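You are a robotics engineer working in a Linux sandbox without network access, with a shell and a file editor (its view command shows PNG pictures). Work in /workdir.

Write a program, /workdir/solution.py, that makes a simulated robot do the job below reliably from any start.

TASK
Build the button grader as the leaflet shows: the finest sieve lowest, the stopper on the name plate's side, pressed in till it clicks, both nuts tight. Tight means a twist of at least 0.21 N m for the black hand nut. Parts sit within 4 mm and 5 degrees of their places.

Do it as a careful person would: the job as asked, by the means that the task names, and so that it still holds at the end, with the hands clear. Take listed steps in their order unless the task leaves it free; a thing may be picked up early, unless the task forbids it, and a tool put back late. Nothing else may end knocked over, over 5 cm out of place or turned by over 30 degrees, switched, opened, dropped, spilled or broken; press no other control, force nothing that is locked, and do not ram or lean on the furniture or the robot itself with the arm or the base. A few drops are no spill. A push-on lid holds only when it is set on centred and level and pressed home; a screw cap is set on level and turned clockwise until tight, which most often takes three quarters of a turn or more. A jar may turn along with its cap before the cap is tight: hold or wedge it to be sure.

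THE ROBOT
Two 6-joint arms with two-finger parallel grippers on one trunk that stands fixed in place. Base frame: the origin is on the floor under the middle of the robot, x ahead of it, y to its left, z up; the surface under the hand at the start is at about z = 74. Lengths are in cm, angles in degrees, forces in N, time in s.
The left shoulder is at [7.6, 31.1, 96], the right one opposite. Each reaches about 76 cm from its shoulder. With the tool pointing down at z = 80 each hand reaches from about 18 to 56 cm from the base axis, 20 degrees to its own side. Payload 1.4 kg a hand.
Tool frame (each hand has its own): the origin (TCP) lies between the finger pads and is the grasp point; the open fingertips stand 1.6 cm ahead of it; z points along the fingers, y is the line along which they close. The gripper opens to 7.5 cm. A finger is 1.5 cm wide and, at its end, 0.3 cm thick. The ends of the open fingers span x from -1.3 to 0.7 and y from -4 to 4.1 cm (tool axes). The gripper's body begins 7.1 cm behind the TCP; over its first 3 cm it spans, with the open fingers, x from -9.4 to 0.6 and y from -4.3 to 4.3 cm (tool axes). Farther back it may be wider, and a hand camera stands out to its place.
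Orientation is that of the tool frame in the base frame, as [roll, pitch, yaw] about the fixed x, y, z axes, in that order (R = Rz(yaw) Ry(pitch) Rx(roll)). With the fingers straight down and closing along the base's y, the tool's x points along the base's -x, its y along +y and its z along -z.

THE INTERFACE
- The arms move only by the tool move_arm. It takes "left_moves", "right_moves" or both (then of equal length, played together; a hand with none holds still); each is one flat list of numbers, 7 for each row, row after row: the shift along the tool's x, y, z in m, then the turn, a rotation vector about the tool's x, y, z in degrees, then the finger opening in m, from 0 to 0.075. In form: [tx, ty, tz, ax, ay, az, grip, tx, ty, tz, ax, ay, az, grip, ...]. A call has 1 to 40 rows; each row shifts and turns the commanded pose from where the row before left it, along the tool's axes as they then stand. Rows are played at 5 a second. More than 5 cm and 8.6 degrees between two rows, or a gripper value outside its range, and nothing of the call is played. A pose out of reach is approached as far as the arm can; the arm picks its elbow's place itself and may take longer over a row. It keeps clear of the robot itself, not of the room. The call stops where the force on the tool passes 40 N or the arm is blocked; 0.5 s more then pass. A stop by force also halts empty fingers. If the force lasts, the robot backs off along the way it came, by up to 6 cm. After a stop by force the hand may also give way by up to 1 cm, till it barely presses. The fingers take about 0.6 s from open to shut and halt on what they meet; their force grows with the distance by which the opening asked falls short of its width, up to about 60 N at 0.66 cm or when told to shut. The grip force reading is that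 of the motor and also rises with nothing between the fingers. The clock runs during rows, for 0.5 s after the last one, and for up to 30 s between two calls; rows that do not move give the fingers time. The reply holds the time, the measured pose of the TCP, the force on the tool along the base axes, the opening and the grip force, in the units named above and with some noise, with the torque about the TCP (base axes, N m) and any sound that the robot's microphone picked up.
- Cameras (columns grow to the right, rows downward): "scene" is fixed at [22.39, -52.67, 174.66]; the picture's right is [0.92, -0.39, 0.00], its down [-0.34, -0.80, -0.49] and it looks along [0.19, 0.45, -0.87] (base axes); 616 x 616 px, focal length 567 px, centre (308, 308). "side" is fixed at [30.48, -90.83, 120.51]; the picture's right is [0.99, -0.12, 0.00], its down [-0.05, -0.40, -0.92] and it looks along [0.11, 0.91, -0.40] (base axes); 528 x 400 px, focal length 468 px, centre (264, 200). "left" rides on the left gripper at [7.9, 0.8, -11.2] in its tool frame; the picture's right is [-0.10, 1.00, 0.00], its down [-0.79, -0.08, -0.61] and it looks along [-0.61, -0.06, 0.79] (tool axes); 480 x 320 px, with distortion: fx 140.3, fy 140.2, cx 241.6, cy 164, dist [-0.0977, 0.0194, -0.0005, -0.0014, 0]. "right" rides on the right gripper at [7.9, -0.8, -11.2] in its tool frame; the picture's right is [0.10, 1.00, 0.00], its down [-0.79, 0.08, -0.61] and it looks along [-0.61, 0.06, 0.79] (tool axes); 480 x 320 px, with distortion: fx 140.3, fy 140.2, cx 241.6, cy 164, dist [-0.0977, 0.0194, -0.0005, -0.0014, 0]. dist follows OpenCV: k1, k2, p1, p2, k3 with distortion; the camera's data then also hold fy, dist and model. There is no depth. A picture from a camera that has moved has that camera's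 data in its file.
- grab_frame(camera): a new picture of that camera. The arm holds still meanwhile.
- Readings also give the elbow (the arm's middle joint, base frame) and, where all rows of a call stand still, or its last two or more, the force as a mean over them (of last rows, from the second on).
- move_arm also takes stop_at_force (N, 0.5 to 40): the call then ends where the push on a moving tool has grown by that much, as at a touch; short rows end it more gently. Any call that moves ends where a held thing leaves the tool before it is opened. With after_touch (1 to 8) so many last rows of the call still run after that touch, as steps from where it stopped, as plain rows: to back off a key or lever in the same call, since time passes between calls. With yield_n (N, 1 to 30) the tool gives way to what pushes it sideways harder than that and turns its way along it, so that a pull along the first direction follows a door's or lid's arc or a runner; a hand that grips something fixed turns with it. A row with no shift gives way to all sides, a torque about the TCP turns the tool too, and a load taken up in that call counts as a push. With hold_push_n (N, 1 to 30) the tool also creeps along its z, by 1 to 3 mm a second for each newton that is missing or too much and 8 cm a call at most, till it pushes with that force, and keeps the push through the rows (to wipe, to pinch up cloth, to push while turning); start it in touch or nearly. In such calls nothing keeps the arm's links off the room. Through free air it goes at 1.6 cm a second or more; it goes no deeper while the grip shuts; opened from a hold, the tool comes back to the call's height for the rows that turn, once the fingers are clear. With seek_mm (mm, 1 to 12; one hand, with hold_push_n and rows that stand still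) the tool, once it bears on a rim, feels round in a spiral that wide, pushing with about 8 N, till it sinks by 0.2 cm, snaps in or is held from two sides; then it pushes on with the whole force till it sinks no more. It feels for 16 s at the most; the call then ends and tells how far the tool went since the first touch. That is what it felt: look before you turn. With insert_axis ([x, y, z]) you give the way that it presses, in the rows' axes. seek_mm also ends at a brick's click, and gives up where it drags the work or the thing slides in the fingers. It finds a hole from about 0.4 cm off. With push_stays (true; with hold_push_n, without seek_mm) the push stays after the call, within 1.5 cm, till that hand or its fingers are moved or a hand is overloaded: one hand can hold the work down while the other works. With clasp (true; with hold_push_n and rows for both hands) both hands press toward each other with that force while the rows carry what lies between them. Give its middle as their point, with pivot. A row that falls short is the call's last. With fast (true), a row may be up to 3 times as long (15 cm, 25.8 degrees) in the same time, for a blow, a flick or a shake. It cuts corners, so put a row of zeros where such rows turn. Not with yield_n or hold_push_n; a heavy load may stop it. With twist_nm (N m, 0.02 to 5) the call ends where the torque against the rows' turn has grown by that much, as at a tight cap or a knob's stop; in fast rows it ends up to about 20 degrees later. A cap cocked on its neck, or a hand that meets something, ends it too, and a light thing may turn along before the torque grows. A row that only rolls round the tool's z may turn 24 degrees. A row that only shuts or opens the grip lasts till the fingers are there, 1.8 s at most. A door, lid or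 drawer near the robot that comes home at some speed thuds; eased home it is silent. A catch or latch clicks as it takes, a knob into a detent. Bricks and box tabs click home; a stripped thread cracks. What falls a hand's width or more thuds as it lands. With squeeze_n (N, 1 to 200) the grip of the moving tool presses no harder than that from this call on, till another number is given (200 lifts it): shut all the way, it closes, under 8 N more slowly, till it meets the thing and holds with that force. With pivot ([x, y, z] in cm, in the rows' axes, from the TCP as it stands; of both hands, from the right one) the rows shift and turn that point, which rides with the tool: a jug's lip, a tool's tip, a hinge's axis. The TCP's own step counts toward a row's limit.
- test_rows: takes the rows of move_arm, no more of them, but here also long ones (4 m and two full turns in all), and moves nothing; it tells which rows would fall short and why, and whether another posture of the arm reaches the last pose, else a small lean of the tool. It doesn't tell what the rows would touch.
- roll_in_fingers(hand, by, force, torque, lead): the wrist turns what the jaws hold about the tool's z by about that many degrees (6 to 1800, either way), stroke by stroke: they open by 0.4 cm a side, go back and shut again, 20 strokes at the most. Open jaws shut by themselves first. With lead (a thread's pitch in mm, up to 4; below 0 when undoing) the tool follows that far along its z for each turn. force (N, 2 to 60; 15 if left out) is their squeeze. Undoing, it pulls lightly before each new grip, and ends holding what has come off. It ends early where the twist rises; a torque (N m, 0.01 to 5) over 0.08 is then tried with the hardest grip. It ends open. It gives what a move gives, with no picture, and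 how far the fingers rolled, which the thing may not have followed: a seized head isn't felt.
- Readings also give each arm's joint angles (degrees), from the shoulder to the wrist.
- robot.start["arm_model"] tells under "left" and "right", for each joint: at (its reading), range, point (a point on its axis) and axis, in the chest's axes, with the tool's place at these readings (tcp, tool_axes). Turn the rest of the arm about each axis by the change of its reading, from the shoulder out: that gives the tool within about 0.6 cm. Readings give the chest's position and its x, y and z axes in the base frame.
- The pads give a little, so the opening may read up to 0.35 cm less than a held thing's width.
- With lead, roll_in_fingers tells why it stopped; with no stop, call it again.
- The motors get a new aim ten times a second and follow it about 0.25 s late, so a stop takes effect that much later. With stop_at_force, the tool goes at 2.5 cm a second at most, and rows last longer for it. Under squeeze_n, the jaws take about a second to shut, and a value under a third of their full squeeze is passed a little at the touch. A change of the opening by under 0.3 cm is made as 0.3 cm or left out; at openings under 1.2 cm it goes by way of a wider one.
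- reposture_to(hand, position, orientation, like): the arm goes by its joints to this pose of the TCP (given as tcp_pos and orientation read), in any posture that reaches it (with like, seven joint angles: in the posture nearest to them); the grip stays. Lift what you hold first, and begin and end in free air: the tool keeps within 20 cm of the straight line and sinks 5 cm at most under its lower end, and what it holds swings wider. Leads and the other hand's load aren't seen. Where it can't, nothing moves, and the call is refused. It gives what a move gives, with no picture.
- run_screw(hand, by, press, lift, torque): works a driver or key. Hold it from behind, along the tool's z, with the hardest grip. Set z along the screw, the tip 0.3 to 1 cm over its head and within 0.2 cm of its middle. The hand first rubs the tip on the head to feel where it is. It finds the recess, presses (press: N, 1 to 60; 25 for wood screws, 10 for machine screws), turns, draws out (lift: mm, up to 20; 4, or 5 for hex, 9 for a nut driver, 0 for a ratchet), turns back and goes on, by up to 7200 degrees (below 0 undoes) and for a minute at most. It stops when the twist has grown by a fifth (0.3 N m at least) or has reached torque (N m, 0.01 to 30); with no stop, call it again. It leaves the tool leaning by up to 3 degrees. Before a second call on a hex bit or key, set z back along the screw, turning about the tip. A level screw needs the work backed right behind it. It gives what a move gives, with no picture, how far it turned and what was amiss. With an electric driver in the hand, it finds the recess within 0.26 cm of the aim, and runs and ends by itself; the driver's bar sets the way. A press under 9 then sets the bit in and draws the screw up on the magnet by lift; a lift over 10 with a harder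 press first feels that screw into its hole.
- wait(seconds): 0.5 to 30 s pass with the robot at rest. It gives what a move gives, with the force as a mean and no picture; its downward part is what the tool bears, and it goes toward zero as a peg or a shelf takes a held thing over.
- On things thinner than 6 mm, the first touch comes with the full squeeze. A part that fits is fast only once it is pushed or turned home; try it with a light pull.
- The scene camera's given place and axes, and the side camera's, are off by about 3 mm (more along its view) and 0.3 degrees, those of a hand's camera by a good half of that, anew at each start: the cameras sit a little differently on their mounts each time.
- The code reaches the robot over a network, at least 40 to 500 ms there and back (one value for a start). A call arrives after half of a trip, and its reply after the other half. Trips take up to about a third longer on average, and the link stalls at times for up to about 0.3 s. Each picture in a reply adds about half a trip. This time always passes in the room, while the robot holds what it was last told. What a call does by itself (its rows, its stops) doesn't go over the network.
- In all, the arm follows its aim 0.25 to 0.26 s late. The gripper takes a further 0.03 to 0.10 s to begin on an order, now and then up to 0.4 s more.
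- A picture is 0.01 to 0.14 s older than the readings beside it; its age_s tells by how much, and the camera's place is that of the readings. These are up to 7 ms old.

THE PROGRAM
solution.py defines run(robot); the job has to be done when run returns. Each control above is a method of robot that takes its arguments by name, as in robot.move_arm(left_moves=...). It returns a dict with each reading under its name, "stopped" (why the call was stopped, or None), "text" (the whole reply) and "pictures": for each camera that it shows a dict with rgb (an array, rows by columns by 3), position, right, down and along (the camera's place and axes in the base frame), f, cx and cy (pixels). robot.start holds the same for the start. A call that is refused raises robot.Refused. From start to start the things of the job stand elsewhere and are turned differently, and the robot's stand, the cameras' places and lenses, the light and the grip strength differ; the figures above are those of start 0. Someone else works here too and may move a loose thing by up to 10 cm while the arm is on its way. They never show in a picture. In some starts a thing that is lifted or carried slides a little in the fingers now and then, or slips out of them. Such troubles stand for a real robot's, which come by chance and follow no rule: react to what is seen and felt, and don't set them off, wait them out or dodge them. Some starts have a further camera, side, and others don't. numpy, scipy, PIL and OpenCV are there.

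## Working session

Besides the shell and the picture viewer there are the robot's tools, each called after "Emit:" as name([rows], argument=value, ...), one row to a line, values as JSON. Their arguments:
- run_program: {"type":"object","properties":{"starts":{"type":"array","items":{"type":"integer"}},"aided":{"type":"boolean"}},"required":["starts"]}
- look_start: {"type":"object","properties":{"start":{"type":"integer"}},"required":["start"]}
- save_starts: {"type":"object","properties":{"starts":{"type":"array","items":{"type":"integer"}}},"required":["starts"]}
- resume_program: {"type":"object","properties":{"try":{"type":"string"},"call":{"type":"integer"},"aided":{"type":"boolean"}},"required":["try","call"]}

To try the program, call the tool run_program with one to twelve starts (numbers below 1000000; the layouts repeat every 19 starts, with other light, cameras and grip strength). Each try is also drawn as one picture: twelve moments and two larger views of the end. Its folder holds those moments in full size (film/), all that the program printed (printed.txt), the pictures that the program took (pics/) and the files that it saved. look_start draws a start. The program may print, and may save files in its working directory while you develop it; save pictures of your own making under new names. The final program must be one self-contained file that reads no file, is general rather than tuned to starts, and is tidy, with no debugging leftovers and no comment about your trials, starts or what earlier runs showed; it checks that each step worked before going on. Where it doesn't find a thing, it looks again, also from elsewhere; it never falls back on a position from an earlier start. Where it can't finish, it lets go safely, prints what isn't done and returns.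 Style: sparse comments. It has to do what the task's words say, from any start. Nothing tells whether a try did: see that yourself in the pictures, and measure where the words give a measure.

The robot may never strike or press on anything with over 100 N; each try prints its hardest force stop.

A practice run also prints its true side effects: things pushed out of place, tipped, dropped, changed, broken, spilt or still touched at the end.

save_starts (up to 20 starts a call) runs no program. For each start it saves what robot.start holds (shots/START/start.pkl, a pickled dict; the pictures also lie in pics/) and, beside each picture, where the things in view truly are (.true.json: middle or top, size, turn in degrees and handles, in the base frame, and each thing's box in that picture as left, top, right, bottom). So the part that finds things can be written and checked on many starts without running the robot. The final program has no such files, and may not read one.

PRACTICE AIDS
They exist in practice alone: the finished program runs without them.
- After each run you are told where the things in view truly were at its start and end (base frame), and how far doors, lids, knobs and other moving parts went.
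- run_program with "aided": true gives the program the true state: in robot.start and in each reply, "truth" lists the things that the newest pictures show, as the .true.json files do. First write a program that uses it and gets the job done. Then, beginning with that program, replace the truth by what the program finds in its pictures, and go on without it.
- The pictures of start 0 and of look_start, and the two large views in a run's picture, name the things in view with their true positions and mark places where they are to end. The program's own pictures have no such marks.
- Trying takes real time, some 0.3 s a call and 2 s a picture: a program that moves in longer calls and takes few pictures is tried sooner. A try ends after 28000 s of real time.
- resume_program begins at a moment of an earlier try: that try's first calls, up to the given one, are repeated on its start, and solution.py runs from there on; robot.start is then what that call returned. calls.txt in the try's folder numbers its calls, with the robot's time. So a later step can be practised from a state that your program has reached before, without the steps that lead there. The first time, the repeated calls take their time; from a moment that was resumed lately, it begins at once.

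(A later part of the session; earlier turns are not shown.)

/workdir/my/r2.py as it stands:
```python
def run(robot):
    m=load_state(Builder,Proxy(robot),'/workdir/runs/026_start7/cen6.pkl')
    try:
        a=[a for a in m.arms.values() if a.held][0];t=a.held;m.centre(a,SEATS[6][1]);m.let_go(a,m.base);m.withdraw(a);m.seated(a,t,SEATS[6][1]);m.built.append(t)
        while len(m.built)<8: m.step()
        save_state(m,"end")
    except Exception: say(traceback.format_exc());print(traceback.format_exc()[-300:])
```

```bash
cd /workdir && cat src/i_moves.py src/j_parts.py
```

```text
# ---------------------------------------------------------------- moving

# Places of the left hand from which it surveys the table; the right hand's are mirrored.
SURVEY = ((24, 30, 101, 0, 6), (31, 11, 103, -35, 12), (40, 17, 103, -80, 22), (52, 27, 102, -5, 36),
          (40, 40, 101, 75, 16), (33, 50, 99, 15, 8))
REST = (24, 42, 100, 5, 8)
# What errors in x, y, z and about them count for.
EVEN = (1, 1, 0.7, 0.08, 0.08, 0.1)


def mirrored(arm, place):
    return np.r_[place, 0] * (1, arm.side, 1, arm.side, 1, 1)


class Mover:
    def __init__(self, robot):
        self.robot, self.world = robot, World(robot)
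        self.arms, self.belief = self.world.arms, self.world.belief

    def play(self, routes, free=True, force=(0, 0, 0), **options):
        """Plays each arm's route of joint angles; free says that the hands touch nothing."""
        before = {arm: arm.linkage.q for arm in routes}
        rows = {arm: arm.rows(route, force) for arm, route in routes.items()}
        count = max(map(len, rows.values())) + 1
        for arm, own in rows.items():
            own += [[0] * 6 + [arm.grip / 100]] * (count - len(own))
        for k in range(0, count, 40):
            moves = {arm.name + "_moves": np.ravel(own[k:k + 40]).tolist() for arm, own in rows.items()}
            reply = self.robot.move_arm(**moves, **options)
            if reply["stopped"]:
                break
        self.reply = reply
        for arm in self.arms.values():
            arm.read(reply, routes.get(arm, ()))
        for arm in routes:
            if reply["stopped"]:
                arm.command = read_pose(reply, arm.name)
                arm.forget()
            elif free and len(routes[arm]):
                arm.learn(before[arm])
        if reply["stopped"] and "twist_nm" not in options:
            raise Trouble(f"a move was stopped: {reply['stopped']}")

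    def grip(self, arm, opening, squeeze=200):
        arm.grip = opening
        self.play({arm: []}, squeeze_n=squeeze)
        for _ in range(3):
            width = arm.width
            self.play({arm: []})
            if abs(arm.width - width) < 0.06:
                break

    def reach(self, arm, T, within=0.15, weights=EVEN):
        """Goes straight to a pose near by and corrects till the tool is there."""
        if arm.trim(T, weights)[1] > 0.8:
            self.slide(arm, T, 0.6)
        for _ in range(5):
            q, error = arm.trim(T, weights)
            if error < within or np.allclose(q, arm.linkage.q):
                break
            self.play({arm: [q]})

    def travel(self, arm, T, opening=None):
        load = None if arm.held is None else load_points(arm.held.kind, arm.held.T)
        width = arm.width if opening is None else max(arm.width, opening)
        places = Planner(self.world, arm).path(coordinates(T), width, load)
        arm.grip = arm.grip if opening is None else opening
        self.play({arm: arm.route(places, 1.0 if load is None else 0.7)})

    def slide(self, arm, T, pace=0.4, free=True):
        self.play({arm: arm.route([coordinates(T)], pace)}, free)

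    def rest(self, arm):
        if norm(arm.place - mirrored(arm, REST)) > 6:
            self.travel(arm, tool_poses(mirrored(arm, REST)))

    def survey(self):
        world = self.world
        large = [kind for kind in KIT if SHAPES[kind].radius > 3 and kind != "bar"]
        world.look("scene")
        world.search(large, 1)
        for arm in self.arms.values():
            clear = arm.place + (-2, 0, max(0, 101 - arm.place[2]), 0, 0, 0)
            self.play({arm: arm.route([clear, mirrored(arm, SURVEY[0])])})
        for arm in self.arms.values():
            for place in SURVEY:
                self.play({arm: arm.route([mirrored(arm, place)])})
                world.look(arm.name)
                if len(world.things) < 3:
                    world.search(large, 1)
            self.play({arm: arm.route([mirrored(arm, REST)])})
        world.look("scene")
        world.search(KIT, 13)
        for thing in world.all("base") + world.all("lid"):
            world.turn_round(thing, world.recall(13))
        world.map_table()


# ---------------------------------------------------------------- picking and placing

SEATS = [(kind, pose((0, 0, 3.3 + PITCH * k))) for k, kind in enumerate(TRAYS)] \
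    + [("lid", pose((0, 0, 18.3))), ("stopper", pose((0, HOLE_Y, 18.85))), ("bar", pose((0, 0, ROD_SHOULDER)))] \
    + [(kind, pose((s * ROD_X, 0, z))) for kind, z in (("buffer", 22.7), ("nut", 23.7)) for s in (1, -1)]
# Heights over its seat: where a part that is out of line is stopped, and below which it has surely entered.
ENTRY = dict(dict.fromkeys(TRAYS + ("lid",), (0.5, 0.25)), stopper=(0.8, 0.6), bar=(3.2, 2.85), buffer=(2.0, 1.65), nut=(1.0, 0.84))
TRIALS = [(0, 0), (0, 0), (1, 1), (-1, -1), (-1, 1), (1, -1)]
HOVER = 4.5
CORNERS = np.array([(1, 1), (1, -1), (-1, 1), (-1, -1)])
# How a held thing may give in the fingers, along and about the tool's axes.
SLIDE = np.array([0.1, 0.03, 0.1, 0.3, 1.5, 0.3])
Move = collections.namedtuple("Move", "cost arm pick place")


def spread(thing, shift, lean, turn, height=None):
    return np.array([shift, shift, shift if height is None else height, lean, lean, turn * (thing.shape.radius > 3)])


def seen(support, least=0.3):
    wanted, got = support
    return got > least * wanted + 1


def gap_under(thing, G):
    """How far the highest part of a thing is over its place."""
    off = inv(G) @ thing.W
    return off[2, 3] + np.abs(off[2, :2]) @ thing.shape.high[:2] * (thing.shape.radius > 3)


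def tipped(corner, offset, height, lean):
    """A tray or lid over its seat with one corner of its foot lowest, and shifted toward that corner."""
    pivot, axis = np.r_[4.8 * corner, 0], unit(np.cross(UP, np.r_[corner, 0]))
    return pose(pivot + np.r_[offset * corner, height], rot(lean * axis)) @ pose(-pivot)


def best_move(picks, places):
    moves = [Move(picks[key][0] + places[key][0], key[0], picks[key][1], places[key][1]) for key in picks if key in places]
    return min(moves, key=lambda move: move.cost, default=Move(np.inf, None, None, None))


class Handler(Mover):
    def __init__(self, robot):
        super().__init__(robot)
        self.base, self.built = None, []

    @property
    def loose(self):
        return [thing for thing in self.world.things if thing.parent is None and thing is not self.base]

    def goal(self, kind, seat):
        """A part's seat, shifted toward the middle of the part that it nests in."""
        under = [thing for thing in self.built if thing.kind in TRAYS + ("lid",)]
        if not under or kind not in TRAYS + ("lid", "stopper"):
            return self.base.W @ seat
        T = under[-1].T
        return self.base.W @ flat(*T[:2, 3], 0, 0.6 * yaw_of(T)) @ seat

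    def options(self, kind, W, things, rise=HOVER, turning=False):
        """The ways in which either hand can hold a thing at W."""
        found = {}
        for arm in self.arms.values():
            planner = Planner(self.world, arm, things, False)
            costs = planner.stroke_costs(W, rise) if turning else planner.grasp_costs(kind, W, rise)
            found.update({(arm, family): entry for family, entry in costs.items()})
        return found

    def seat_options(self, kind, G, things):
        if kind == "stopper":
            things = [Body(thing.W, kind="handle") if thing.kind == "lid" else thing for thing in things]
        return self.options(kind, G, things, ENTRY[kind][0] + 1.0, kind == "nut")

    def others(self, thing):
        return [other for other in self.world.things if other is not thing]

    def spots(self, thing, things, count):
        """Free places on the table, most of them where both hands reach."""
        planner, random, found = Planner(self.world, self.arms["left"], things, False), np.random.default_rng(len(self.built)), []
        for attempt in range(1500):
            centre = thing.W[:2, 3] if attempt % 3 == 2 else (36, 0)
            W = flat(*random.normal(centre, np.array([7, 12]) * (1 + attempt / 500)), TABLE, random.uniform(0, 360))
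            if 22 < W[0, 3] < 62 and planner.clear(thing.kind, W):
                found.append(W)
                if len(found) == count:
                    break
        return found

    def best_detour(self, thing, picks, places, later=(), keep_free=()):
        """The best place at which to set a thing down on its way, with the move that takes it there."""
        things, best = self.others(thing), (np.inf, None, None)
        for k, W in enumerate(self.spots(thing, things + list(keep_free), 40)):
            here = self.options(thing.kind, W, things + list(later))
            first = best_move(picks, here)
            onward = best_move(here, places).cost if places else min((entry[0] for entry in here.values()), default=np.inf)
            cost = first.cost + min(onward, 40 + 0.3 * norm(W[:2, 3] - (36, 0)))
            if cost < best[0]:
                best = (cost, first, W)
            if k >= 12 and best[0] < min(entry[0] for entry in picks.values()) + 12:
                break
        return best

    def sight(self, arm, thing, sigma, *cameras):
        """Measures a thing anew; returns its support."""
        self.belief.loosen(thing, sigma)
        return self.world.look(arm.name, *cameras)[1][thing]

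    def lose(self, thing, why):
        self.world.things.remove(thing)
        raise Trouble(f"the {thing.kind} {why}")

    def pick(self, thing, move):
        """Takes a thing, whose axes are first renamed to suit the grasp at its goal."""
        arm, grasp, world = move.arm, move.place, self.world
        world.hang(thing, None, thing.W @ move.pick.T @ inv(grasp.T), spread(thing, 0.15, 0.1, 0.6, 0.02))
        self.rest(world.other(arm))
        self.travel(arm, raised(thing.W @ grasp.T, HOVER), grasp.opening)
        for height in (2.3, 0):
            if not seen(self.sight(arm, thing, spread(thing, 0.05, 0, 0.2, 0))):
                self.lose(thing, "is not where it was")
            self.reach(arm, raised(thing.W @ grasp.T, height), 0.12 + 0.04 * height)
        self.grip(arm, 0, 6 if thing.kind == "buffer" else 200)
        if abs(arm.width - grasp.width) > 0.4:
            self.lose(thing, "was not gripped")
        self.sight(arm, thing, spread(thing, 0.15, 0.15, 1.8, 0.015))
        world.hang(thing, arm.hand, thing.W, spread(thing, 0.06, 1.0, 0.7))
        arm.held = thing
        arm.unsettle(2)
        self.slide(arm, raised(arm.hand.W, HOVER - 0.5), 0.5)
        self.check_hold(arm)

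    def check_hold(self, arm, *cameras, share=1.0):
        """Measures how the held thing lies in the fingers."""
        thing, world = arm.held, self.world
        if arm.width < 0.4:
            arm.held = None
            self.lose(thing, "has slipped out")
        self.belief.loosen(thing, share * SLIDE, about=arm.hand)
        views, support = world.look(arm.name, *cameras)
        if not seen(support[thing], 0.55):
            self.belief.loosen(thing, 3 * SLIDE, about=arm.hand)
            support = self.belief.fit(views, world.things, world.scene, WIDE)
        return support[thing]

    def carry(self, arm, G, height):
        self.travel(arm, raised(G, height) @ inv(arm.held.T))
        self.check_hold(arm, "scene")

    def let_go(self, arm, parent):
        thing = arm.held
        self.grip(arm, min(arm.width + 1.7, 7.5))
        arm.held = None
        arm.unsettle(2)
        self.world.hang(thing, parent, thing.W, spread(thing, 0.08, 0.6, 0.8))

    def withdraw(self, arm, height=3.2):
        self.slide(arm, raised(arm.hand.W, height), 0.5)

    def set_down(self, arm, W):
        thing = arm.held
        self.carry(arm, W, 3)
        self.reach(arm, raised(W, 0.7) @ inv(thing.T), 0.25)
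        self.slide(arm, raised(W, -0.15) @ inv(thing.T), 0.2, False)
        self.let_go(arm, None)
        self.world.hang(thing, None, flat(*thing.W[:2, 3], TABLE, yaw_of(thing.W)), spread(thing, 0.2, 0.1, 1.5, 0.02))
        self.withdraw(arm)
        if not seen(self.sight(arm, thing, np.zeros(6))):
            self.lose(thing, "did not stay where it was set down")

    def fetch(self, kind, seat):
        """Takes a part so that it can go to its seat, setting it down on the way where the grip has to change."""
        G = self.goal(kind, seat)
        for detours in range(4):
            parts = [thing for thing in self.loose if thing.kind == kind]
            places = self.seat_options(kind, G, self.others(parts[0]))
            if not places:
                raise Trouble(f"no hand reaches the seat of the {kind}")
            picks = {thing: self.options(kind, thing.W, self.others(thing)) for thing in parts}
            thing = min(parts, key=lambda part: (best_move(picks[part], places).cost, -len(picks[part])))
            if not picks[thing]:
                raise Trouble(f"no hand reaches the {kind}")
            move = best_move(picks[thing], places)
            least = sum(min(entry[0] for entry in found.values()) for found in (picks[thing], places))
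            if move.cost > least + 5 + 4 * detours:
                cost, first, W = self.best_detour(thing, picks[thing], places)
                if cost + 3 < move.cost:
                    self.pick(thing, first)
                    self.set_down(first.arm, W)
                    continue
            if move.arm:
                self.pick(thing, move)
                return move.arm
        raise Trouble(f"found no way to bring the {kind} to its seat")

    def wiggle(self, arm, G, radius, turn, rows=24):
        """Leads the held thing round a place in a dying spiral."""
        k = np.arange(rows + 1)
        ways = np.c_[radius * np.cos(0.8 * k), radius * np.sin(0.8 * k), 0 * k, turn * np.sin(1.15 * k)] * (1 - k[:, None] / rows)
        self.play({arm: [arm.angles(G @ flat(*way) @ inv(arm.held.T)) for way in ways]}, False)

    def centre(self, arm, seat):
        """Works the stack into line by its top part, which the hand holds."""
        stack = [thing for thing in self.built if thing.kind in TRAYS]
        for _ in range(3):
            worst = max([thing.T[:2, 3] for thing in stack] + [(inv(self.base.W) @ arm.held.W)[:2, 3]], key=norm)
            if norm(worst) < 0.26:
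                break
            for share in (-0.06 * len(stack), 0.05):
                G = self.base.W @ flat(*share * np.clip(worst / 0.25, -1, 1), 0) @ seat
                way = unit((G - arm.held.W)[:3, 3] * (1, 1, 0))
                for push in (0.5, 1.5, 3, 4.5, 6):
                    self.play({arm: [arm.angles(G @ inv(arm.held.T))] * 2}, False, push * way - 0.7 * UP)
                    if (G - arm.held.W)[:3, 3] @ way < 0.08:
                        break
            self.play({arm: [arm.linkage.q] * 2}, False)
            self.loosen_stack(0.15)
            self.check_hold(arm, "scene")

    def loosen_stack(self, shift):
        for thing in self.built:
            self.belief.loosen(thing, spread(thing, shift, 0, 4 * shift, 0))

    def nest(self, arm, seat):
        """Dips one corner of a tray or lid into the opening, draws it against both walls, and lays it level."""
        thing = arm.held

        def aim(*tip):
            return self.goal(thing.kind, seat) @ tipped(corner, *tip) @ inv(thing.T)

        self.carry(arm, self.goal(thing.kind, seat), 2.0)
        G, tried = self.goal(thing.kind, seat), np.zeros(4)
        for _ in range(6):
            stages = [np.array([G @ tipped(corner, *tip) @ inv(thing.T) for corner in CORNERS])
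                      for tip in ((-0.3, 1.2, 4.5), (0.25, 0.1, 4.5))]
            costs = np.minimum(Planner(self.world, arm).pose_costs(arm.width, *stages), 30)
            k = np.argmin(costs + tried + 5 * CORNERS @ (inv(self.base.W) @ G)[:2, 3])
            corner, tried[k] = CORNERS[k], tried[k] + 3
            for _ in range(3):
                self.reach(arm, aim(-0.35, 1.1, 4.5))
                self.check_hold(arm, "scene", share=0.3)
                if arm.trim(aim(-0.35, 1.1, 4.5), EVEN)[1] < 0.25:
                    break
            self.slide(arm, aim(-0.35, 0.0, 4.5), 0.15, False)
            way = [aim(*tip) for tip in ((0.25, 0.0, 4.5), (0.25, -0.15, 2), (0.2, -0.25, 0), (0, -0.2, 0))]
            self.play({arm: arm.route(np.repeat(coordinates(np.array(way)), 2, 0), 0.15)}, False)
            for wiggled in (False, True):
                self.loosen_stack(0.05)
                self.check_hold(arm, "scene")
                if gap_under(thing, self.goal(thing.kind, seat)) < 0.3:
                    return self.centre(arm, seat)
                if not wiggled:
                    self.wiggle(arm, raised(self.goal(thing.kind, seat), -0.15), 0.4, 2.5)
            self.slide(arm, raised(arm.hand.W, 1.4), 0.3)
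        raise Trouble(f"the {thing.kind} would not go in")

    def enter(self, arm, seat):
        """Lines the held part up in free air and lowers it; where it lands on a rim, feels round and tries close by."""
        thing = arm.held
        blocked, entered = ENTRY[thing.kind]
        weights = (1, 1, 0.4, 0.05, 0.05, 0.16 if thing.kind == "bar" else 0.02)

        def aim(height):
            return raised(self.goal(thing.kind, seat), height) @ flat(*0.12 * np.array(trial), 0, 0)

        self.carry(arm, self.goal(thing.kind, seat), blocked + 1.2)
        for trial in TRIALS:
            for _ in range(4):
                self.reach(arm, aim(blocked + 0.5) @ inv(thing.T), 0.07, weights)
                self.check_hold(arm, share=0.3)
                if arm.trim(aim(blocked + 0.5) @ inv(thing.T), weights)[1] < 0.12:
                    break
            q = arm.trim(aim(entered - 0.35) @ inv(thing.T), weights)[0]
            self.play({arm: np.linspace(arm.linkage.q, q, 5)[1:]}, False)
            for wiggled in (False, True):
                self.check_hold(arm, share=0.3)
                if gap_under(thing, self.goal(thing.kind, seat)) < entered:
                    return
                if not wiggled:
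                    self.wiggle(arm, aim(entered - 0.2), 0.3, 1.2)
            self.slide(arm, aim(blocked + 0.9) @ inv(thing.T), 0.3, False)
        raise Trouble(f"the {thing.kind} would not go in")

    def seated(self, arm, thing, seat):
        support = self.sight(arm, thing, spread(thing, 0.03, 0.2, 0.2))
        G = self.goal(thing.kind, seat)
        off = inv(G) @ thing.W
        turned = thing.shape.radius > 3 and abs(yaw_of(off)) > 3
        return seen(support, 0.3 if thing.kind != "buffer" else 0.05) and gap_under(thing, G) < 0.25 and norm(off[:2, 3]) < 0.35 and not turned
```

```bash
cd /workdir && cat src/k_base.py src/l_job.py my/dev.py my/dev2.py my/r1.py my/res.sh my/lg.py mk.sh my/ed.py
```

```text
# ---------------------------------------------------------------- drawing the base near

GYRATION, DRAG = 10.0, 6.0
PULLS = np.array([(s, length * np.cos(a), length * np.sin(a)) for s in (1, -1) for length in (4, 8)
                  for a in np.radians(np.arange(0, 360, 30))])
# Heading off the line toward the other rod, and tilt, of a hand that takes a rod low down.
ROD_GRASPS = np.array(list(itertools.product(range(-66, 67, 22), (63, 72))), float)
ROD_HEIGHT = 8.5


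def flats(B):
    """Poses on the table from an array of x, y and yaw."""
    return tool_poses(np.stack(np.broadcast_arrays(B[..., 0], B[..., 1], TABLE, B[..., 2], 0, 0), -1)) * (-1, 1, -1, 1)


def dragged(B, pulls, steps=4):
    """The places that a base slides through while one of its rods is pulled."""
    way = [B]
    for _ in range(steps):
        turn = np.radians(way[-1][..., 2])
        lever = ROD_X * pulls[..., :1] * np.stack([-np.sin(turn), np.cos(turn)], -1)
        step = pulls[..., 1:] / steps
        spin = (lever * step).sum(-1, keepdims=True) / (GYRATION ** 2 + ROD_X ** 2)
        way.append(way[-1] + np.concatenate([step - spin * lever, np.degrees(spin)], -1))
    return np.stack(np.broadcast_arrays(*way), -2)


def rod_grasps(B, end):
    """Tool poses that hold the rod at one end of a base."""
    B, end = B[..., None, :], np.asarray(end)[..., None]
    turn = np.radians(B[..., 2])
    return tool_poses(np.stack(np.broadcast_arrays(
        B[..., 0] + end * ROD_X * np.cos(turn), B[..., 1] + end * ROD_X * np.sin(turn), TABLE + ROD_HEIGHT,
        B[..., 2] + 90 + 90 * end + ROD_GRASPS[:, 0], ROD_GRASPS[:, 1], 0), -1))


def intrusion(B, P):
    """How deep the deepest of the points lies inside each base's outline."""
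    W = flats(B)
    local = np.einsum("...ni,...ij->...nj", P[:, :2] - W[..., None, :2, 3], W[..., :2, :2])
    return (SHAPES["base"].high[:2] - np.abs(local)).min(-1).max(-1)


class Hauler(Handler):
    def top_cost(self, B):
        """How awkward the bar and the nuts would be with the base at each place."""
        W, arms = flats(B), self.arms.values()
        options = [grasp for grasp in grasps("bar") if grasp.family[0] in (10, 20, 30, 40) and grasp.family[1] in (-2, 0)]
        T = raised(W, ROD_SHOULDER + 4.2)[:, None] @ np.array([grasp.T for grasp in options])
        q = np.array([arm.rough_angles(T) for arm in arms])
        bar = 6 * shortfall(slack(q), 0, 14) + np.square(q[..., 4:] / (55, 100)).sum(-1) + [grasp.cost for grasp in options]
        cost = np.minimum(bar.min((0, 2)), 12) + 0.06 * np.abs(B[:, 1] - np.median([thing.W[1, 3] for thing in self.loose]))
        for end in (1, -1):
            rod = W[:, :2, 3] + end * ROD_X * W[:, :2, 0]
            away = np.min([norm(rod - arm.origin[:2, 3]) for arm in arms], 0)
            cost += np.clip(away - 43, 0, 4) ** 2 / 8 + np.maximum(away - 47, 0) + np.maximum(33 - away, 0)
        return cost

    def plan_pulls(self, banned):
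        """A beam search for the pulls that bring the base well within reach; returns them with the places passed."""
        start = np.array([*self.base.W[:2, 3], yaw_of(self.base.W)])
        outline = np.array([(x, y, 0, 1) for x in (-11.5, -4, 4, 11.5) for y in (-7, 0, 7)]).T
        parts = [apply(thing.W, thing.shape.points[thing.shape.rank < 20 / len(thing.shape.rank)]) for thing in self.loose]
        B, effort, hits, pulls = start[None], np.zeros(1), np.zeros((1, len(parts)), bool), np.zeros((1, 0), int)
        best = (self.top_cost(B)[0] - 1, pulls[0])
        for level in range(6):
            before, pull = np.divmod(np.arange(len(B) * len(PULLS)), len(PULLS))
            way = dragged(B[before], PULLS[pull])[:, ::2]
            margin = lookup(self.world.table, np.swapaxes(flats(way) @ outline, -1, -2)).min(-1)
            T = rod_grasps(way[:, ::2], PULLS[pull, :1])
            ease = np.max([slack(arm.rough_angles(T)).min(1) for arm in self.arms.values()], (0, 2))
            keep = (margin[:, 1:].min(1) >= np.minimum(margin[:, 0], 3)) & (ease > 4) & ~(np.isin(pull, banned) & (level == 0))
            if not keep.any():
                break
            before, pull, way = before[keep], pull[keep], way[keep]
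            hits = hits[before] | np.array([intrusion(way[:, 1:], P).max(1) > -1.5 for P in parts]).T
            B, pulls = way[:, -1], np.c_[pulls[before], pull]
            effort = effort[before] + 0.3 + 0.03 * norm(PULLS[pull, 1:]) + shortfall(ease[keep], 3, 12)
            total = self.top_cost(B) + effort + 0.8 * hits.sum(1)
            order = np.argsort(total)
            order = order[np.sort(np.unique((B[order] / (2.5, 2.5, 12)).round(), axis=0, return_index=True)[1])[:30]]
            if total[order[0]] < best[0]:
                best = (total[order[0]], pulls[order[0]])
            B, effort, hits, pulls = B[order], effort[order], hits[order], pulls[order]
        places = [start]
        for pull in best[1]:
            places += list(dragged(places[-1], PULLS[pull])[1:])
        return best[1], np.array(places)

    def stand_ins(self, B):
        base = Body(flats(B), kind="base")
        return [base] + [Body(thing.T, base, thing.kind) for thing in self.built]

    def pull(self, pull, way):
        """Takes a rod low down and draws it; returns False where no hand can."""
        ends = rod_grasps(way[[0, -1]], pull[0])
        back = ends[0].copy()
        back[:, :2, 3] -= 4.5 * unit(back[:, :2, 2])
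        costs = {arm: Planner(self.world, arm, neighbour=False).pose_costs(3.4, ends[0], back)
                 + Planner(self.world, arm, self.loose, False).pose_costs(3.4, ends[1]) for arm in self.arms.values()}
        arm = min(costs, key=lambda arm: costs[arm].min())
        k, base = costs[arm].argmin(), self.base
        if np.isinf(costs[arm][k]):
            return False
        grasp, ready = inv(base.W) @ ends[0][k], inv(base.W) @ back[k]
        self.rest(self.world.other(arm))
        self.travel(arm, base.W @ ready, 3.4)
        if not seen(self.sight(arm, base, spread(base, 0.05, 0, 0.2, 0))):
            raise Trouble("the base is not where it was")
        self.reach(arm, base.W @ ready, 0.3)
        self.reach(arm, base.W @ grasp, 0.2)
        self.grip(arm, 0, 35)
        if abs(arm.width - 1.35) > 0.4:
            raise Trouble("the rod was not gripped")
        lead = arm.lead.copy()
        for B in way[1:]:
            arm.unsettle(2)
            self.play({arm: arm.route([coordinates(flats(B) @ grasp)], 0.25)}, force=DRAG * unit(np.r_[pull[1:], 0]))
            W = arm.hand.W @ inv(grasp)
            rod = apply(W, (pull[0] * ROD_X, 0, ROD_HEIGHT))[:2] - apply(base.W, (pull[0] * ROD_X, 0, 0))[:2]
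            now = dragged(np.array([*base.W[:2, 3], yaw_of(base.W)]), np.r_[pull[0], rod])[-1]
            self.world.hang(base, None, flats(now), spread(base, 0.4, 0.15, 3, 0.02))
            self.loosen_stack(0.05)
            self.world.look(arm.name, "scene")
        arm.lead = lead
        self.play({arm: [arm.linkage.q] * 3}, False)
        self.grip(arm, 3.4)
        self.slide(arm, shifted(arm.hand.W, np.r_[-4.5 * unit(arm.hand.W[:2, 2]), 0]))
        if not seen(self.sight(arm, base, spread(base, 0.2, 0.05, 1, 0), "scene")):
            raise Trouble("lost sight of the base")
        return True

    def draw_near(self):
        """Walks the base, rod by rod, to where the hands can work on its top; parts in the way are set aside first."""
        banned = []
        for _ in range(30):
            pulls, way = self.plan_pulls(banned)
            if not len(pulls):
                return
            near = [thing for thing in self.loose if intrusion(way[1:5], apply(thing.W, thing.shape.points)).max() > -1.2]
            if near:
                thing = near[0]
                picks, later = self.options(thing.kind, thing.W, self.others(thing)), self.stand_ins(way[-1])
                seat = next(seat for kind, seat in SEATS[len(self.built):] if kind == thing.kind)
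                places = self.seat_options(thing.kind, later[0].W @ seat, later) if thing.kind == "bar" else {}
                _, move, W = self.best_detour(thing, picks, places, later, [Body(flats(B), kind="base") for B in way]) \
                    if picks else (0, None, None)
                if move:
                    self.pick(thing, move)
                    self.set_down(move.arm, W)
                    continue
            banned = [] if not near and self.pull(PULLS[pulls[0]], way[:5]) else banned + [pulls[0]]


# ---------------------------------------------------------------- the job

THREAD = 0.125
TIGHT = 0.45


class Builder(Hauler):
    def press_stopper(self, arm, seat):
        thing = arm.held
        for push in (2, 5, 8, 12, 16, 20, 24, 28):
            self.play({arm: [arm.angles(self.goal("stopper", seat) @ inv(thing.T))] * 3}, False, -push * UP)
            say('PRESS',push,self.reply[arm.name+'_contact_force'],arm.torque,'lag',arm.lag-arm.lead[:,0],'tau',np.degrees(arm.jacobian(arm.hand.W[:3,3])[:3].T@self.reply[arm.name+'_contact_force']/100)+arm.jacobian(arm.hand.W[:3,3])[3:].T@arm.torque)
            self.check_hold(arm)
        self.play({arm: [arm.linkage.q] * 11}, False)

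    def turn(self, arm, nut, grasp, start, end, step=7, sink=0.0, free=False, **options):
        angles = np.linspace(start, end, int(abs(end - start) / step) + 2)[1:]
        self.play({arm: [arm.angles(raised(nut.W, -sink) @ flat(0, 0, 0, a) @ grasp) for a in angles]}, free, **options)

    def screw(self, arm, seat):
        """Starts the nut that the hand holds on its rod, runs it down stroke by stroke and tightens it."""
        nut, G = arm.held, self.goal("nut", seat)
        held = inv(nut.T)
        T = G @ flat(0, 0, gap_under(nut, G), yaw_of(inv(G) @ nut.W))
        for sweep in range(0, 120, 10):
            if slack(arm.angles(T @ flat(0, 0, 0, -sweep - 10) @ held)) < 3:
                break
        self.turn(arm, Body(T), held, 0, -sweep, 5, 0.25)
        self.let_go(arm, self.base)
        self.world.hang(nut, self.base, G @ flat(0, 0, gap_under(nut, G)), spread(nut, 0.03, 0.3, 0, 0.06))
        self.run_down(arm, nut, seat)

    def run_down(self, arm, nut, seat):
        G = self.goal("nut", seat)
        strokes = Planner(self.world, arm, self.others(nut)).stroke_costs(nut.W, 0.3)
        _, grasp, sweep = min(strokes.values(), key=lambda entry: entry[0])
        self.withdraw(arm, 2)
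        self.travel(arm, raised(nut.W @ grasp.T, 2), 4.4)
        turned, first = 0, gap_under(nut, G)
        for stroke in range(int(3600 / sweep)):
            if stroke % 3 == 0:
                self.belief.loosen(self.base, spread(self.base, 0.03, 0, 0.15, 0))
                if not seen(self.sight(arm, nut, spread(nut, 0, 0, 0, 0.04))):
                    self.lose(nut, "is not on its rod")
            self.reach(arm, nut.W @ grasp.T, 0.15)
            self.grip(arm, 0)
            self.turn(arm, nut, grasp.T, 0, -sweep, sink=0.1, twist_nm=0.25)
            at = float(np.clip(wrap(yaw_of(inv(nut.W) @ arm.hand.W @ inv(grasp.T))), -sweep, 0))
            while self.reply["stopped"] or arm.torque[2] > 0.22:
                if arm.torque[2] > TIGHT or at < -sweep:
                    break
                for _ in range(3):
                    self.turn(arm, nut, grasp.T, at, at - 3, 1.5)
                    self.play({arm: []}, False)
                    at -= 3
                    if arm.torque[2] > 0.22:
                        break
            tight = arm.torque[2] > TIGHT
            nut.T = raised(nut.T, THREAD * at / 360)
            turned -= at
            self.turn(arm, nut, grasp.T, at, at + 2 * tight)
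            self.grip(arm, 4.4)
            if tight:
                self.withdraw(arm, 2)
                return
            self.turn(arm, nut, grasp.T, at, 0, free=True)
        raise Trouble("the nut did not come tight")

    def install(self, kind, seat):
        arm = self.fetch(kind, seat)
        thing = arm.held
        (self.nest if kind in TRAYS + ("lid",) else self.enter)(arm, seat)
        if kind == "nut":
            self.screw(arm, seat)
        else:
            if kind == "stopper":
                self.press_stopper(arm, seat)
            elif kind in ("bar", "buffer"):
                self.slide(arm, raised(self.goal(kind, seat), -0.15) @ inv(thing.T), 0.3, False)
                self.check_hold(arm)
            self.let_go(arm, self.base)
            self.withdraw(arm)
        if not self.seated(arm, thing, seat):
            self.world.hang(thing, None, thing.W, spread(thing, 0.1, 1, 1))
            raise Trouble(f"the {kind} does not sit in its place")
        self.built.append(thing)

    def find_missing(self):
        """Looks, from ever more places, till all things are known."""
        world = self.world

        def missing():
            return [kind for kind, count in KIT.items() if len(world.all(kind)) < count]

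        if missing():
            world.look("scene", *HANDS)
            world.search(missing(), 5)
        for place, arm in itertools.product(SURVEY, self.arms.values()):
            if not missing():
                return
            self.rest(world.other(arm))
            self.travel(arm, tool_poses(mirrored(arm, place)))
            world.look(arm.name, "scene")
            world.search(missing(), 4)
        if missing():
            raise Trouble("cannot find: " + ", ".join(missing()))

    def recover(self):
        """Empties the hands."""
        for arm in self.arms.values():
            thing = arm.held
            if thing and arm.width > 0.4:
                spots = self.spots(thing, self.others(thing), 30)
                T = np.array(spots) @ inv(thing.T)
                costs = Planner(self.world, arm).pose_costs(arm.width + 1.7, T, raised(T, 3))
                self.set_down(arm, spots[costs.argmin()])
            elif thing:
                arm.held = None
                self.world.things.remove(thing)
            if arm.grip < 2.5:
                self.grip(arm, min(arm.width + 2.5, 7.5))

    def step(self):
        kind, seat = SEATS[len(self.built)]
        self.find_missing()
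        self.base = self.world.all("base")[0]
        if kind == "lid":
            self.draw_near()
        self.install(kind, seat)

    def build(self):
        self.survey()
        while len(self.built) < len(SEATS):
            self.step()

# ---- dev hooks
import pickle, time, traceback, os
np.set_printoptions(precision=2,suppress=True,linewidth=200)
LOG=open('log.txt','a',buffering=1);T0=time.time();CALLS=[0]
def say(*a): print('%4.0f #%d'%(time.time()-T0,CALLS[0]),*a,file=LOG)
def draw(e,k=2):
    im=cv2.resize(e.view.rgb[:,:,::-1].astype(np.uint8),None,fx=k,fy=k,interpolation=cv2.INTER_CUBIC)
    if len(e.owner):
        W=np.array([b.W for b in e.bodies])[e.owner];uv=e.view.project(np.einsum('nij,nj->ni',W[:,:3,:3],e.local)+W[:,:3,3])
        for u,h in zip(uv,e.match): cv2.circle(im,tuple(int(round(((x+.5)*k-.5)*16)) for x in u),10,(0,255,0) if h>.5 else (0,255,255) if h>.15 else (0,0,255),-1,cv2.LINE_AA,4)
    return im
NAME={'grader base':'base','white catch pan':'white','wooden lid':'lid','cross bar':'bar','rubber buffer':'buffer','orange stopper':'stopper','black hand nut':'nut'}
class Proxy:
    def __init__(s,r): s.r=r;s.start=r.start;s.Refused=r.Refused;s.truth=None
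    def __getattr__(s,n):
        f=getattr(s.r,n)
        def g(**k):
            CALLS[0]+=1;o=f(**k)
            if o.get('truth'): s.truth=o['truth']
            if o.get('stopped'): say('STOPPED',o['stopped'])
            for l in o.get('text','').split('\n'):
                if n!='grab_frame' and not l.startswith(('clock','left_','right_','chest','left joints','right joints')): say('TEXT',l)
            return o
        return g
_look=World.look
def look(s,*n,**k):
    r=_look(s,*n,**k)
    if s.things and s.table is not None:
        for name,e in zip(n,s.belief.edges): cv2.imwrite('o%04d_%s.jpg'%(CALLS[0],name),draw(e),[cv2.IMWRITE_JPEG_QUALITY,88])
    return r
World.look=look
def true_rel(m,kind,near=None):
    """true centre of a thing in the true base's frame, yaw against the base, tilt"""
    tr=m.robot.truth or [];T=[t for t in tr if NAME.get(t['name'],t['name'].split()[0])==kind and 'box' not in t['name']]
    b=[t for t in tr if t['name']=='grader base']
    if b: m.tb=flat(*b[0]['centre'][:2],TABLE,b[0]['yaw'])
    if not T or not hasattr(m,'tb'): return None
    t=min(T,key=lambda t:norm(np.array(t['centre'])-near)) if near is not None else T[0]
    return apply(inv(m.tb),t['centre']),round(wrap(t['yaw']-yaw_of(m.tb)),1),t.get('tilt')
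def save_state(m,name):
    r=m.robot;m.robot=m.world.robot=None;v=m.world.views;m.world.views=v[-2:];e=m.belief.edges;m.belief.edges=None
    ids={id(s):k for k,s in SHAPES.items()}
    class P(pickle.Pickler):
        def persistent_id(s,o):
            if id(o) in ids: return ('shape',ids[id(o)])
            if isinstance(o,type) and globals().get(o.__name__) is o and o.__module__==Body.__module__: return ('class',o.__name__)
        def reducer_override(s,o):
            if type(o).__module__==Body.__module__ and not isinstance(o,(type,tuple)) and hasattr(o,'__dict__'): return (object.__new__,(type(o),),o.__dict__)
            return NotImplemented
    try: P(open(name+'.pkl','wb')).dump((CALLS[0],m.__dict__))
    except Exception as x: say('save failed',x)
    m.robot=m.world.robot=r;m.world.views=v;m.belief.edges=e;say('STATE',name)
def load_state(cls,robot,path):
    class U(pickle.Unpickler):
        def persistent_load(s,p): return SHAPES[p[1]] if p[0]=='shape' else globals()[p[1]]
    m=object.__new__(cls);CALLS[0],d=U(open(path,'rb')).load();m.__dict__.update(d);m.robot=m.world.robot=robot
    return m
def wrapm(cls,name,before=None,after=None):
    f=getattr(cls,name)
    def g(s,*a,**k):
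        if before: before(s,*a,**k)
        r=f(s,*a,**k)
        if after: after(s,r,*a,**k)
        return r
    setattr(cls,name,g)
def xy(T): return np.r_[T[:2,3],yaw_of(T)].round(1)
def tr(s,th):
    t=true_rel(s,th.kind,th.W[:3,3]+(0,0,th.shape.middle[2]))
    return '' if t is None else 'TRUE %s %s %s'%(t[0]-(0,0,th.shape.middle[2]),t[1],t[2])
def a_sight(s,r,arm,th,sigma,*c):
    rel=untwist(inv(s.base.W)@th.W) if th is not s.base else xy(th.W)
    say('  sight',th.kind,r.round(),'rel',rel,tr(s,th) if th is not s.base else xy(getattr(s,'tb',np.eye(4))),'hand' if arm.held is th else '', untwist(s.T0@th.T) if arm.held is th and hasattr(s,'T0') else '')
    if th is s.base: true_rel(s,'base')
wrapm(Handler,'sight',None,a_sight)
def b_pick(s,th,m): s.T0=m.place.T;say('pick',th.kind,xy(th.W),m.arm.name,'%.1f'%m.cost,m.pick.family)
wrapm(Handler,'pick',b_pick)
wrapm(Handler,'set_down',lambda s,a,W:say('set_down',xy(W)))
wrapm(Handler,'enter',lambda s,a,W:say('enter'),lambda s,r,a,W:(say('entered'),save_state(s,'in%d'%len(s.built))))
wrapm(Handler,'let_go',lambda s,a,p:say('let_go'))
wrapm(Handler,'best_detour',None,lambda s,r,*a:say('detour',a[0].kind,'%.1f'%r[0]))
wrapm(Hauler,'plan_pulls',None,lambda s,r,b:say('pulls',PULLS[r[0]].round().tolist(),r[1][0],r[1][-1],s.top_cost(r[1][[0,-1]])))
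wrapm(Hauler,'pull',None,lambda s,r,p,w:say('pulled',r,'wanted',w[-1],'got',xy(s.base.W)))
wrapm(Builder,'step',lambda s:(save_state(s,'step%d'%len(s.built)),say('==',SEATS[len(s.built)][0])))
wrapm(Builder,'turn',None,lambda s,r,a,n,g,x,y,*p,**k:k.get('free') or say('  turn %.0f %.0f'%(x,y),a.torque,'lag',a.lag-a.lead[:,0],'h %.2f'%(n.W[2,3]-97.7)))
wrapm(Mover,'grip',None,lambda s,r,a,o,*k:o or say('  width',a.width))
wrapm(Handler,'check_hold',None,lambda s,r,arm,*a,**k:a_sight(s,r,arm,arm.held,0))
wrapm(Handler,'wiggle',lambda s,*a:say('wiggle'))
wrapm(Handler,'nest',lambda s,a,W:say('nest'),lambda s,r,a,W:say('nested'))
def b_reach(s,*a,**k): s.c0=CALLS[0]
def a_reach(s,r,arm,T,*a,**k): say('    reach',CALLS[0]-s.c0,'err',(arm.hand.W-T)[:3,3],'lead',*arm.lead.T)
wrapm(Mover,'reach',b_reach,a_reach)
def show_stack(s):
    t={x['name'].split()[0]:x for x in s.robot.truth if 'box' not in x['name']}
    if 'grader' not in t: return
    b=t['grader'];W=flat(*b['centre'][:2],TABLE,b['yaw']);n=[{'lid':'wooden'}.get(x.kind,x.kind) for x in s.built if x.kind in TRAYS+('lid',)]
    say('  stack true',xy(W),*[apply(inv(W),t[k]['centre'])[:2].round(1) for k in n if k in t],'est',*[x.T[:2,3].round(1) for x in s.built[:7]])
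wrapm(Hauler,'pull',None,lambda s,*a:show_stack(s))
wrapm(Handler,'centre',lambda s,*a:show_stack(s),lambda s,*a:show_stack(s))
wrapm(Handler,'centre',lambda s,*a:save_state(s,'cen%d'%len(s.built)))
def run(robot):
    m=Builder(Proxy(robot))
    try:
        m.survey()
        while len(m.built)<6: m.step()
    except Exception: say(traceback.format_exc());print(traceback.format_exc()[-300:])
#!/bin/sh
# res.sh run state nbuilt : builds a resume program and prints the call number
D=$(ls -d /workdir/runs/$1* | head -1)
cat > /workdir/my/r2.py <<EOT
def run(robot):
    m=load_state(Builder,Proxy(robot),'$D/$2.pkl')
    try:
        ${4:-pass}
        while len(m.built)<$3: m.step()
        save_state(m,"end")
    except Exception: say(traceback.format_exc());print(traceback.format_exc()[-300:])
EOT
cd /workdir && ./mk.sh my/r2.py; basename $D; grep "STATE $2\$" $D/log.txt
import sys,re,glob
# lg.py run [exclude-regex] [from-call] [to-call]
f=sorted(glob.glob('/workdir/runs/%s*/log.txt'%sys.argv[1]))[0]
ex=sys.argv[2] if len(sys.argv)>2 else '^$';a=int(sys.argv[3]) if len(sys.argv)>3 else 0;b=int(sys.argv[4]) if len(sys.argv)>4 else 1e9
n=0
for l in open(f):
    m=re.match(r' *\d+ #(\d+)',l)
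    if m: n=int(m[1]);l=l[l.index('#'):]
    if re.search(ex,l) or not a<=n<=b or re.match(r'\s+[~^]+$',l): continue
    l=re.sub(r' +',' ',l.rstrip());l=l.replace('[ ','[').replace(' ]',']');l=re.sub(r'(?<!\d)0\.(?=\d)','.',l);l=re.sub(r'-?(?<!\d)0\.(?!\d)','0',l);l=re.sub(r'(\d)\.(?!\d)',r'\1',l)
    print(l[:200])
#!/bin/sh
cat src/*.py my/dev.py my/dev2.py "$@" > solution.py
def sub(f,a,b):
    s=open(f).read();assert s.count(a)==1,(f,a,s.count(a));open(f,'w').write(s.replace(a,b))
def cut(f,a,b,new):
    s=open(f).read();i=s.index(a);j=s.index(b,i) if b else len(s);open(f,'w').write(s[:i]+new+s[j:])
```

View /workdir/start0/pics/000_scene.png

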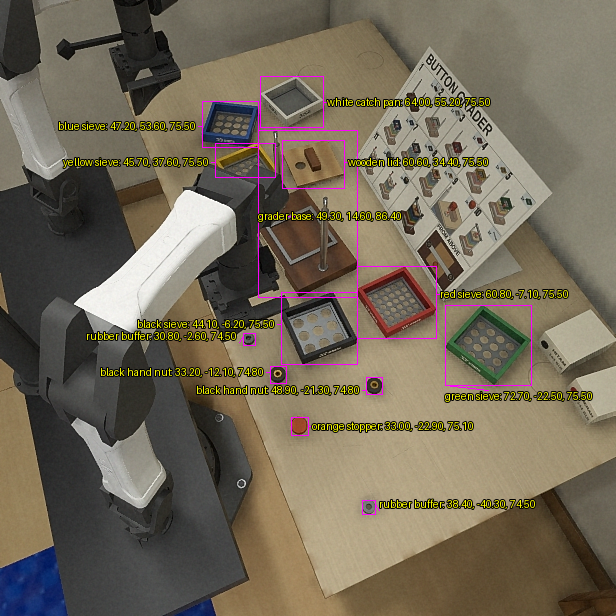

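```bash
cd /workdir && sed -i 's/for x in s.robot.truth if/for x in (s.robot.truth or []) if/' my/dev2.py && my/res.sh 026 cen6 8 "a=[a for a in m.arms.values() if a.held][0];t=a.held;m.centre(a,SEATS[6][1]);m.let_go(a,m.base);m.withdraw(a);m.seated(a,t,SEATS[6][1]);m.built.append(t)"; ls runs | tail -5
```

```text
026_start7
 248 #344 STATE cen6
023_start7
024_start7
025_start7
026_start7
027_start7
```

Emit:
resume_program(try="026_start7", call=344, aided=true)

```text
start 7: the program ran to its end; ended at 778 s after 69 calls; force stops 0; side effects: none; picture: runs/028_start7/film.png
truly, at the start (base frame, cm): grader base middle [53.4, 6.1, 86.4], turned -95.0 degrees; white catch pan middle [74.3, 44.9, 75.5], turned -162.0 degrees; red sieve middle [45.9, -27.4, 75.5], turned -113.0 degrees; yellow sieve middle [42.8, 28.0, 75.5], turned -88.0 degrees; green sieve middle [71.6, -32.3, 75.5], turned 110.0 degrees; blue sieve middle [45.1, 47.7, 75.5], turned -3.0 degrees; black sieve middle [35.7, -8.0, 75.5], turned -30.0 degrees; wooden lid middle [58.7, 31.8, 75.5], turned -92.0 degrees; cross bar middle [31.7, 22.8, 74.6], turned -97.0 degrees; rubber buffer middle [43.4, -45.6, 74.5], turned 180.0 degrees; rubber buffer middle [64.2, -18.0, 74.5], turned 89.0 degrees; orange stopper middle [38.5, 13.2, 75.1], turned -122.0 degrees; black hand nut middle [33.4, 5.9, 74.8], turned 8.0 degrees; black hand nut middle [57.3, -32.1, 74.8], turned 16.0 degrees
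truly, at the end (base frame, cm): grader base middle [41.7, -0.4, 86.4], turned -103.0 degrees; white catch pan middle [41.8, -0.4, 78.8], turned 167.0 degrees; red sieve middle [41.9, -0.4, 81.3], turned -13.0 degrees; yellow sieve middle [41.9, -0.4, 83.8], turned 167.0 degrees; green sieve middle [41.8, -0.4, 86.3], turned 168.0 degrees; blue sieve middle [41.7, -0.5, 88.8], turned -102.0 degrees; black sieve middle [41.7, -0.4, 91.3], turned -103.0 degrees; wooden lid middle [41.6, -0.4, 93.8], turned -103.0 degrees; cross bar middle [31.7, 22.8, 74.6], turned -97.0 degrees; rubber buffer middle [43.4, -45.6, 74.5], turned 180.0 degrees; rubber buffer middle [64.2, -18.0, 74.5], turned 89.0 degrees; orange stopper middle [38.7, 0.3, 93.9], turned -102.0 degrees; black hand nut middle [33.4, 5.9, 74.8], turned 8.0 degrees; black hand nut middle [57.3, -32.1, 74.8], turned 16.0 degrees
.py", line 1795, in g
    r=f(s,*a,**k)
  File "solution.py", line 1727, in step
    self.install(kind, seat)
    ~~~~~~~~~~~~^^^^^^^^^^^^
  File "solution.py", line 1683, in install
    raise Trouble(f"the {kind} does not sit in its place")
<run_path>.Trouble: the stopper does not sit in its place
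```

```bash
cd /workdir && python3 my/lg.py 028 'reach|File|\^' | cut -c1-220; ls runs/028_start7 | head -60
```

```text
#344 STATE cen6
#351 sight lid [352 264] rel [-.18 .09 18.34 .27 -.05 .29] TRUE [-.12 .07 18.15] .0 0 hand [-.03 .01 -.07 -.04 .17 .12]
#351 stack true [41.7 -.4 -103] [0 .1] [0 .2] [0 .2] [0 .1] [0 0] [27.4 22.3] est [0 0] [-.1 .1] [-.1 .1] [-.1 .1] [0 .1] [-.1 .1]
#351 let_go
#355 sight lid [253 228] rel [-.18 .08 18.33 .11 -.16 .26] TRUE [-.12 .07 18.05] .0 0
#355 STATE step7
#355 == stopper
#355 pick stopper [34.4 -19.1 -142.5] left 2.5 25
#357 sight stopper [43 40] rel [20.03 -3.28 -.01 -.04 .01 -49.78] TRUE [20.03 -3.18 .05] -49.0 0
#359 sight stopper [46 33] rel [20.04 -3.25 0 -.03 0 -49.76] TRUE [20.03 -3.18 .05] -49.0 0
#362 width 2.7
#363 sight stopper [34 25] rel [20.06 -3.29 0 -.03 0 -49.75] TRUE [20.03 -3.18 .05] -49.0 0
#365 sight stopper [34 21] rel [19.9 -3.4 3.74 -.9 .47 -49.84] TRUE [19.95 -3.3 3.75] -49.0 1 hand [-.02 .03 -.09 -.24 .03 -.01]
#365 enter
#368 sight stopper [48 32] rel [-.04 -3.15 21.69 .03 -.67 -.22] TRUE [-.01 -3.08 21.65] 1.0 1 hand [-.01 .01 -.07 -.79 .02 -.01]
#374 sight stopper [36 15] rel [-.23 -3.41 19.77 -2.53 .6 2.15] TRUE [-.18 -3.22 19.95] 3.0 1 hand [-.02 -.08 -.22 -1.49 .41 -.01]
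#380 sight stopper [35 13] rel [-.11 -3.14 20.31 -2.76 .03 2.24] TRUE [-.1 -3.1 20.35] 3.0 0 hand [-.03 0 -.15 -2.65 .53 0]
#386 sight stopper [37 14] rel [-.12 -3.22 20.08 -5.37 .38 2.27] TRUE [-.1 -3.1 20.15] 3.0 0 hand [-.05 -.06 -.13 -4.89 .79 .04]
#388 sight stopper [38 15] rel [-.18 -3.14 20.26 -5.99 .91 4.51] TRUE [-.15 -2.91 20.25] 5.0 2 hand [-.01 -.19 -.07 -7.1 .17 .08]
#390 sight stopper [37 15] rel [0 -2.99 19.69 -3.14 1.29 4.51] TRUE [0 -2.67 19.55] 5.0 4 hand [-.03 -.29 .04 -6.82 .17 .15]
#390 wiggle
#392 sight stopper [32 15] rel [-.03 -3.06 19.27 5.76 -.47 .3] TRUE [.09 -3.06 19.25] 1.0 7 hand [-.04 -.12 -.03 -1.2 -.23 .25]
#392 entered
#392 STATE in7
#393 PRESS 2 [-3.9, 4.1, 1.1] [-.04 -.02 .04] lag [.32 1.79 -.31 1.47 -.94 .33] tau [.11 -.5 .99 1.24 .05 .09]
#394 sight stopper [32 19] rel [-.06 -3.08 19.06 1.43 -.18 .09] TRUE [-.01 -3.08 19.05] 1.0 2 hand [-.02 -.05 -.03 -.3 -.48 .23]
#395 PRESS 5 [-3.4, 2.4, 3.7] [-.04 .04 -.04] lag [.29 2.31 1.02 2.18 -.75 -.21] tau [-.33 -1.54 -.16 .77 -.13 .09]
#396 sight stopper [32 19] rel [-.04 -3.04 19 .3 -.36 .25] TRUE [-.01 -3.08 18.95] 1.0 1 hand [-.01 -.01 -.06 -.07 -.56 .2]
#397 PRESS 8 [-2.3, 3.1, 8.3] [-.06 .05 -.04] lag [-.18 2.96 2.3 3.48 -.66 -.03] tau [.24 -3.44 -1.62 .46 .15 .11]
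#398 sight stopper [32 19] rel [-.04 -3.01 18.97 .37 -.38 .3] TRUE [-.01 -3.08 18.95] 1.0 0 hand [-.01 .01 -.07 .06 -.61 .2]
#399 PRESS 12 [1.2, -2.2, 13.9] [-.01 .07 -.07] lag [-.16 3.95 3.3 4.76 -1.11 -.03] tau [-.31 -5.72 -4.77 -1.26 .04 -.02]
#400 sight stopper [32 19] rel [-.03 -2.99 18.96 .35 -.37 .28] TRUE [-.01 -3.08 18.95] 1.0 0 hand [-.01 .04 -.08 .29 -.67 .21]
#401 PRESS 16 [1.5, -.7, 16.6] [0 .01 -.04] lag [-.21 5.07 3.79 6.32 -1.72 -.14] tau [.28 -6.84 -5.38 -1.19 .37 .03]
#402 sight stopper [32 20] rel [-.04 -2.99 18.94 .22 -.38 .3] TRUE [-.01 -3.08 18.95] 1.0 0 hand [0 .05 -.09 .26 -.74 .18]
#403 PRESS 20 [.7, 2.0, 17.0] [-.08 -.01 -.08] lag [-.29 5.32 4.94 7.74 -2.09 -.21] tau [.82 -7.08 -4.98 -.7 .56 .13]
#404 sight stopper [32 19] rel [-.03 -2.98 18.93 .36 -.53 .27] TRUE [-.01 -3.08 18.95] 1.0 0 hand [0 .07 -.09 .38 -.82 .15]
#405 TEXT heard: snap
#405 PRESS 24 [-1.2, 2.8, 21.4] [-.25 .01 -.1] lag [-.29 7.17 5.37 8.56 -2.78 -.18] tau [.48 -8.98 -5.85 -.48 .41 .12]
#406 sight stopper [23 11] rel [.01 -2.89 18.73 .5 -.13 .56] TRUE [-.01 -3.08 18.85] 1.0 1 hand [.02 .12 -.11 1.19 -.94 .11]
#407 PRESS 28 [1.7, -.4, 24.4] [-.13 -.14 .05] lag [.06 7.31 6.11 10.2 -4.06 .18] tau [.56 -10.28 -7.86 -1.7 .68 -.05]
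#408 sight stopper [27 14] rel [-.01 -2.93 18.78 .26 -.34 .51] TRUE [.02 -3.18 18.85] 1.0 0 hand [.02 .13 -.1 .87 -.98 .06]
#409 let_go
#413 sight stopper [42 5] rel [.15 -2.55 19.52 1.68 -.78 .63] TRUE [-.01 -3.08 18.85] 1.0 0
#413 Traceback (most recent call last):
 while len(m.built)<8: m.step()
 r=f(s,*a,**k)
 self.install(kind, seat)
 raise Trouble(f"the {kind} does not sit in its place")
<run_path>.Trouble: the stopper does not sit in its place

calls.txt
cen6.pkl
film
film.png
in7.pkl
log.txt
o0351_left.jpg
o0351_scene.jpg
o0355_left.jpg
o0357_left.jpg
o0359_left.jpg
o0363_left.jpg
o0365_left.jpg
o0368_left.jpg
o0368_scene.jpg
o0374_left.jpg
o0380_left.jpg
o0386_left.jpg
o0388_left.jpg
o0390_left.jpg
o0392_left.jpg
o0394_left.jpg
o0396_left.jpg
o0398_left.jpg
o0400_left.jpg
o0402_left.jpg
o0404_left.jpg
o0406_left.jpg
o0408_left.jpg
o0413_left.jpg
pics
printed.txt
solution.py
step7.pkl
```

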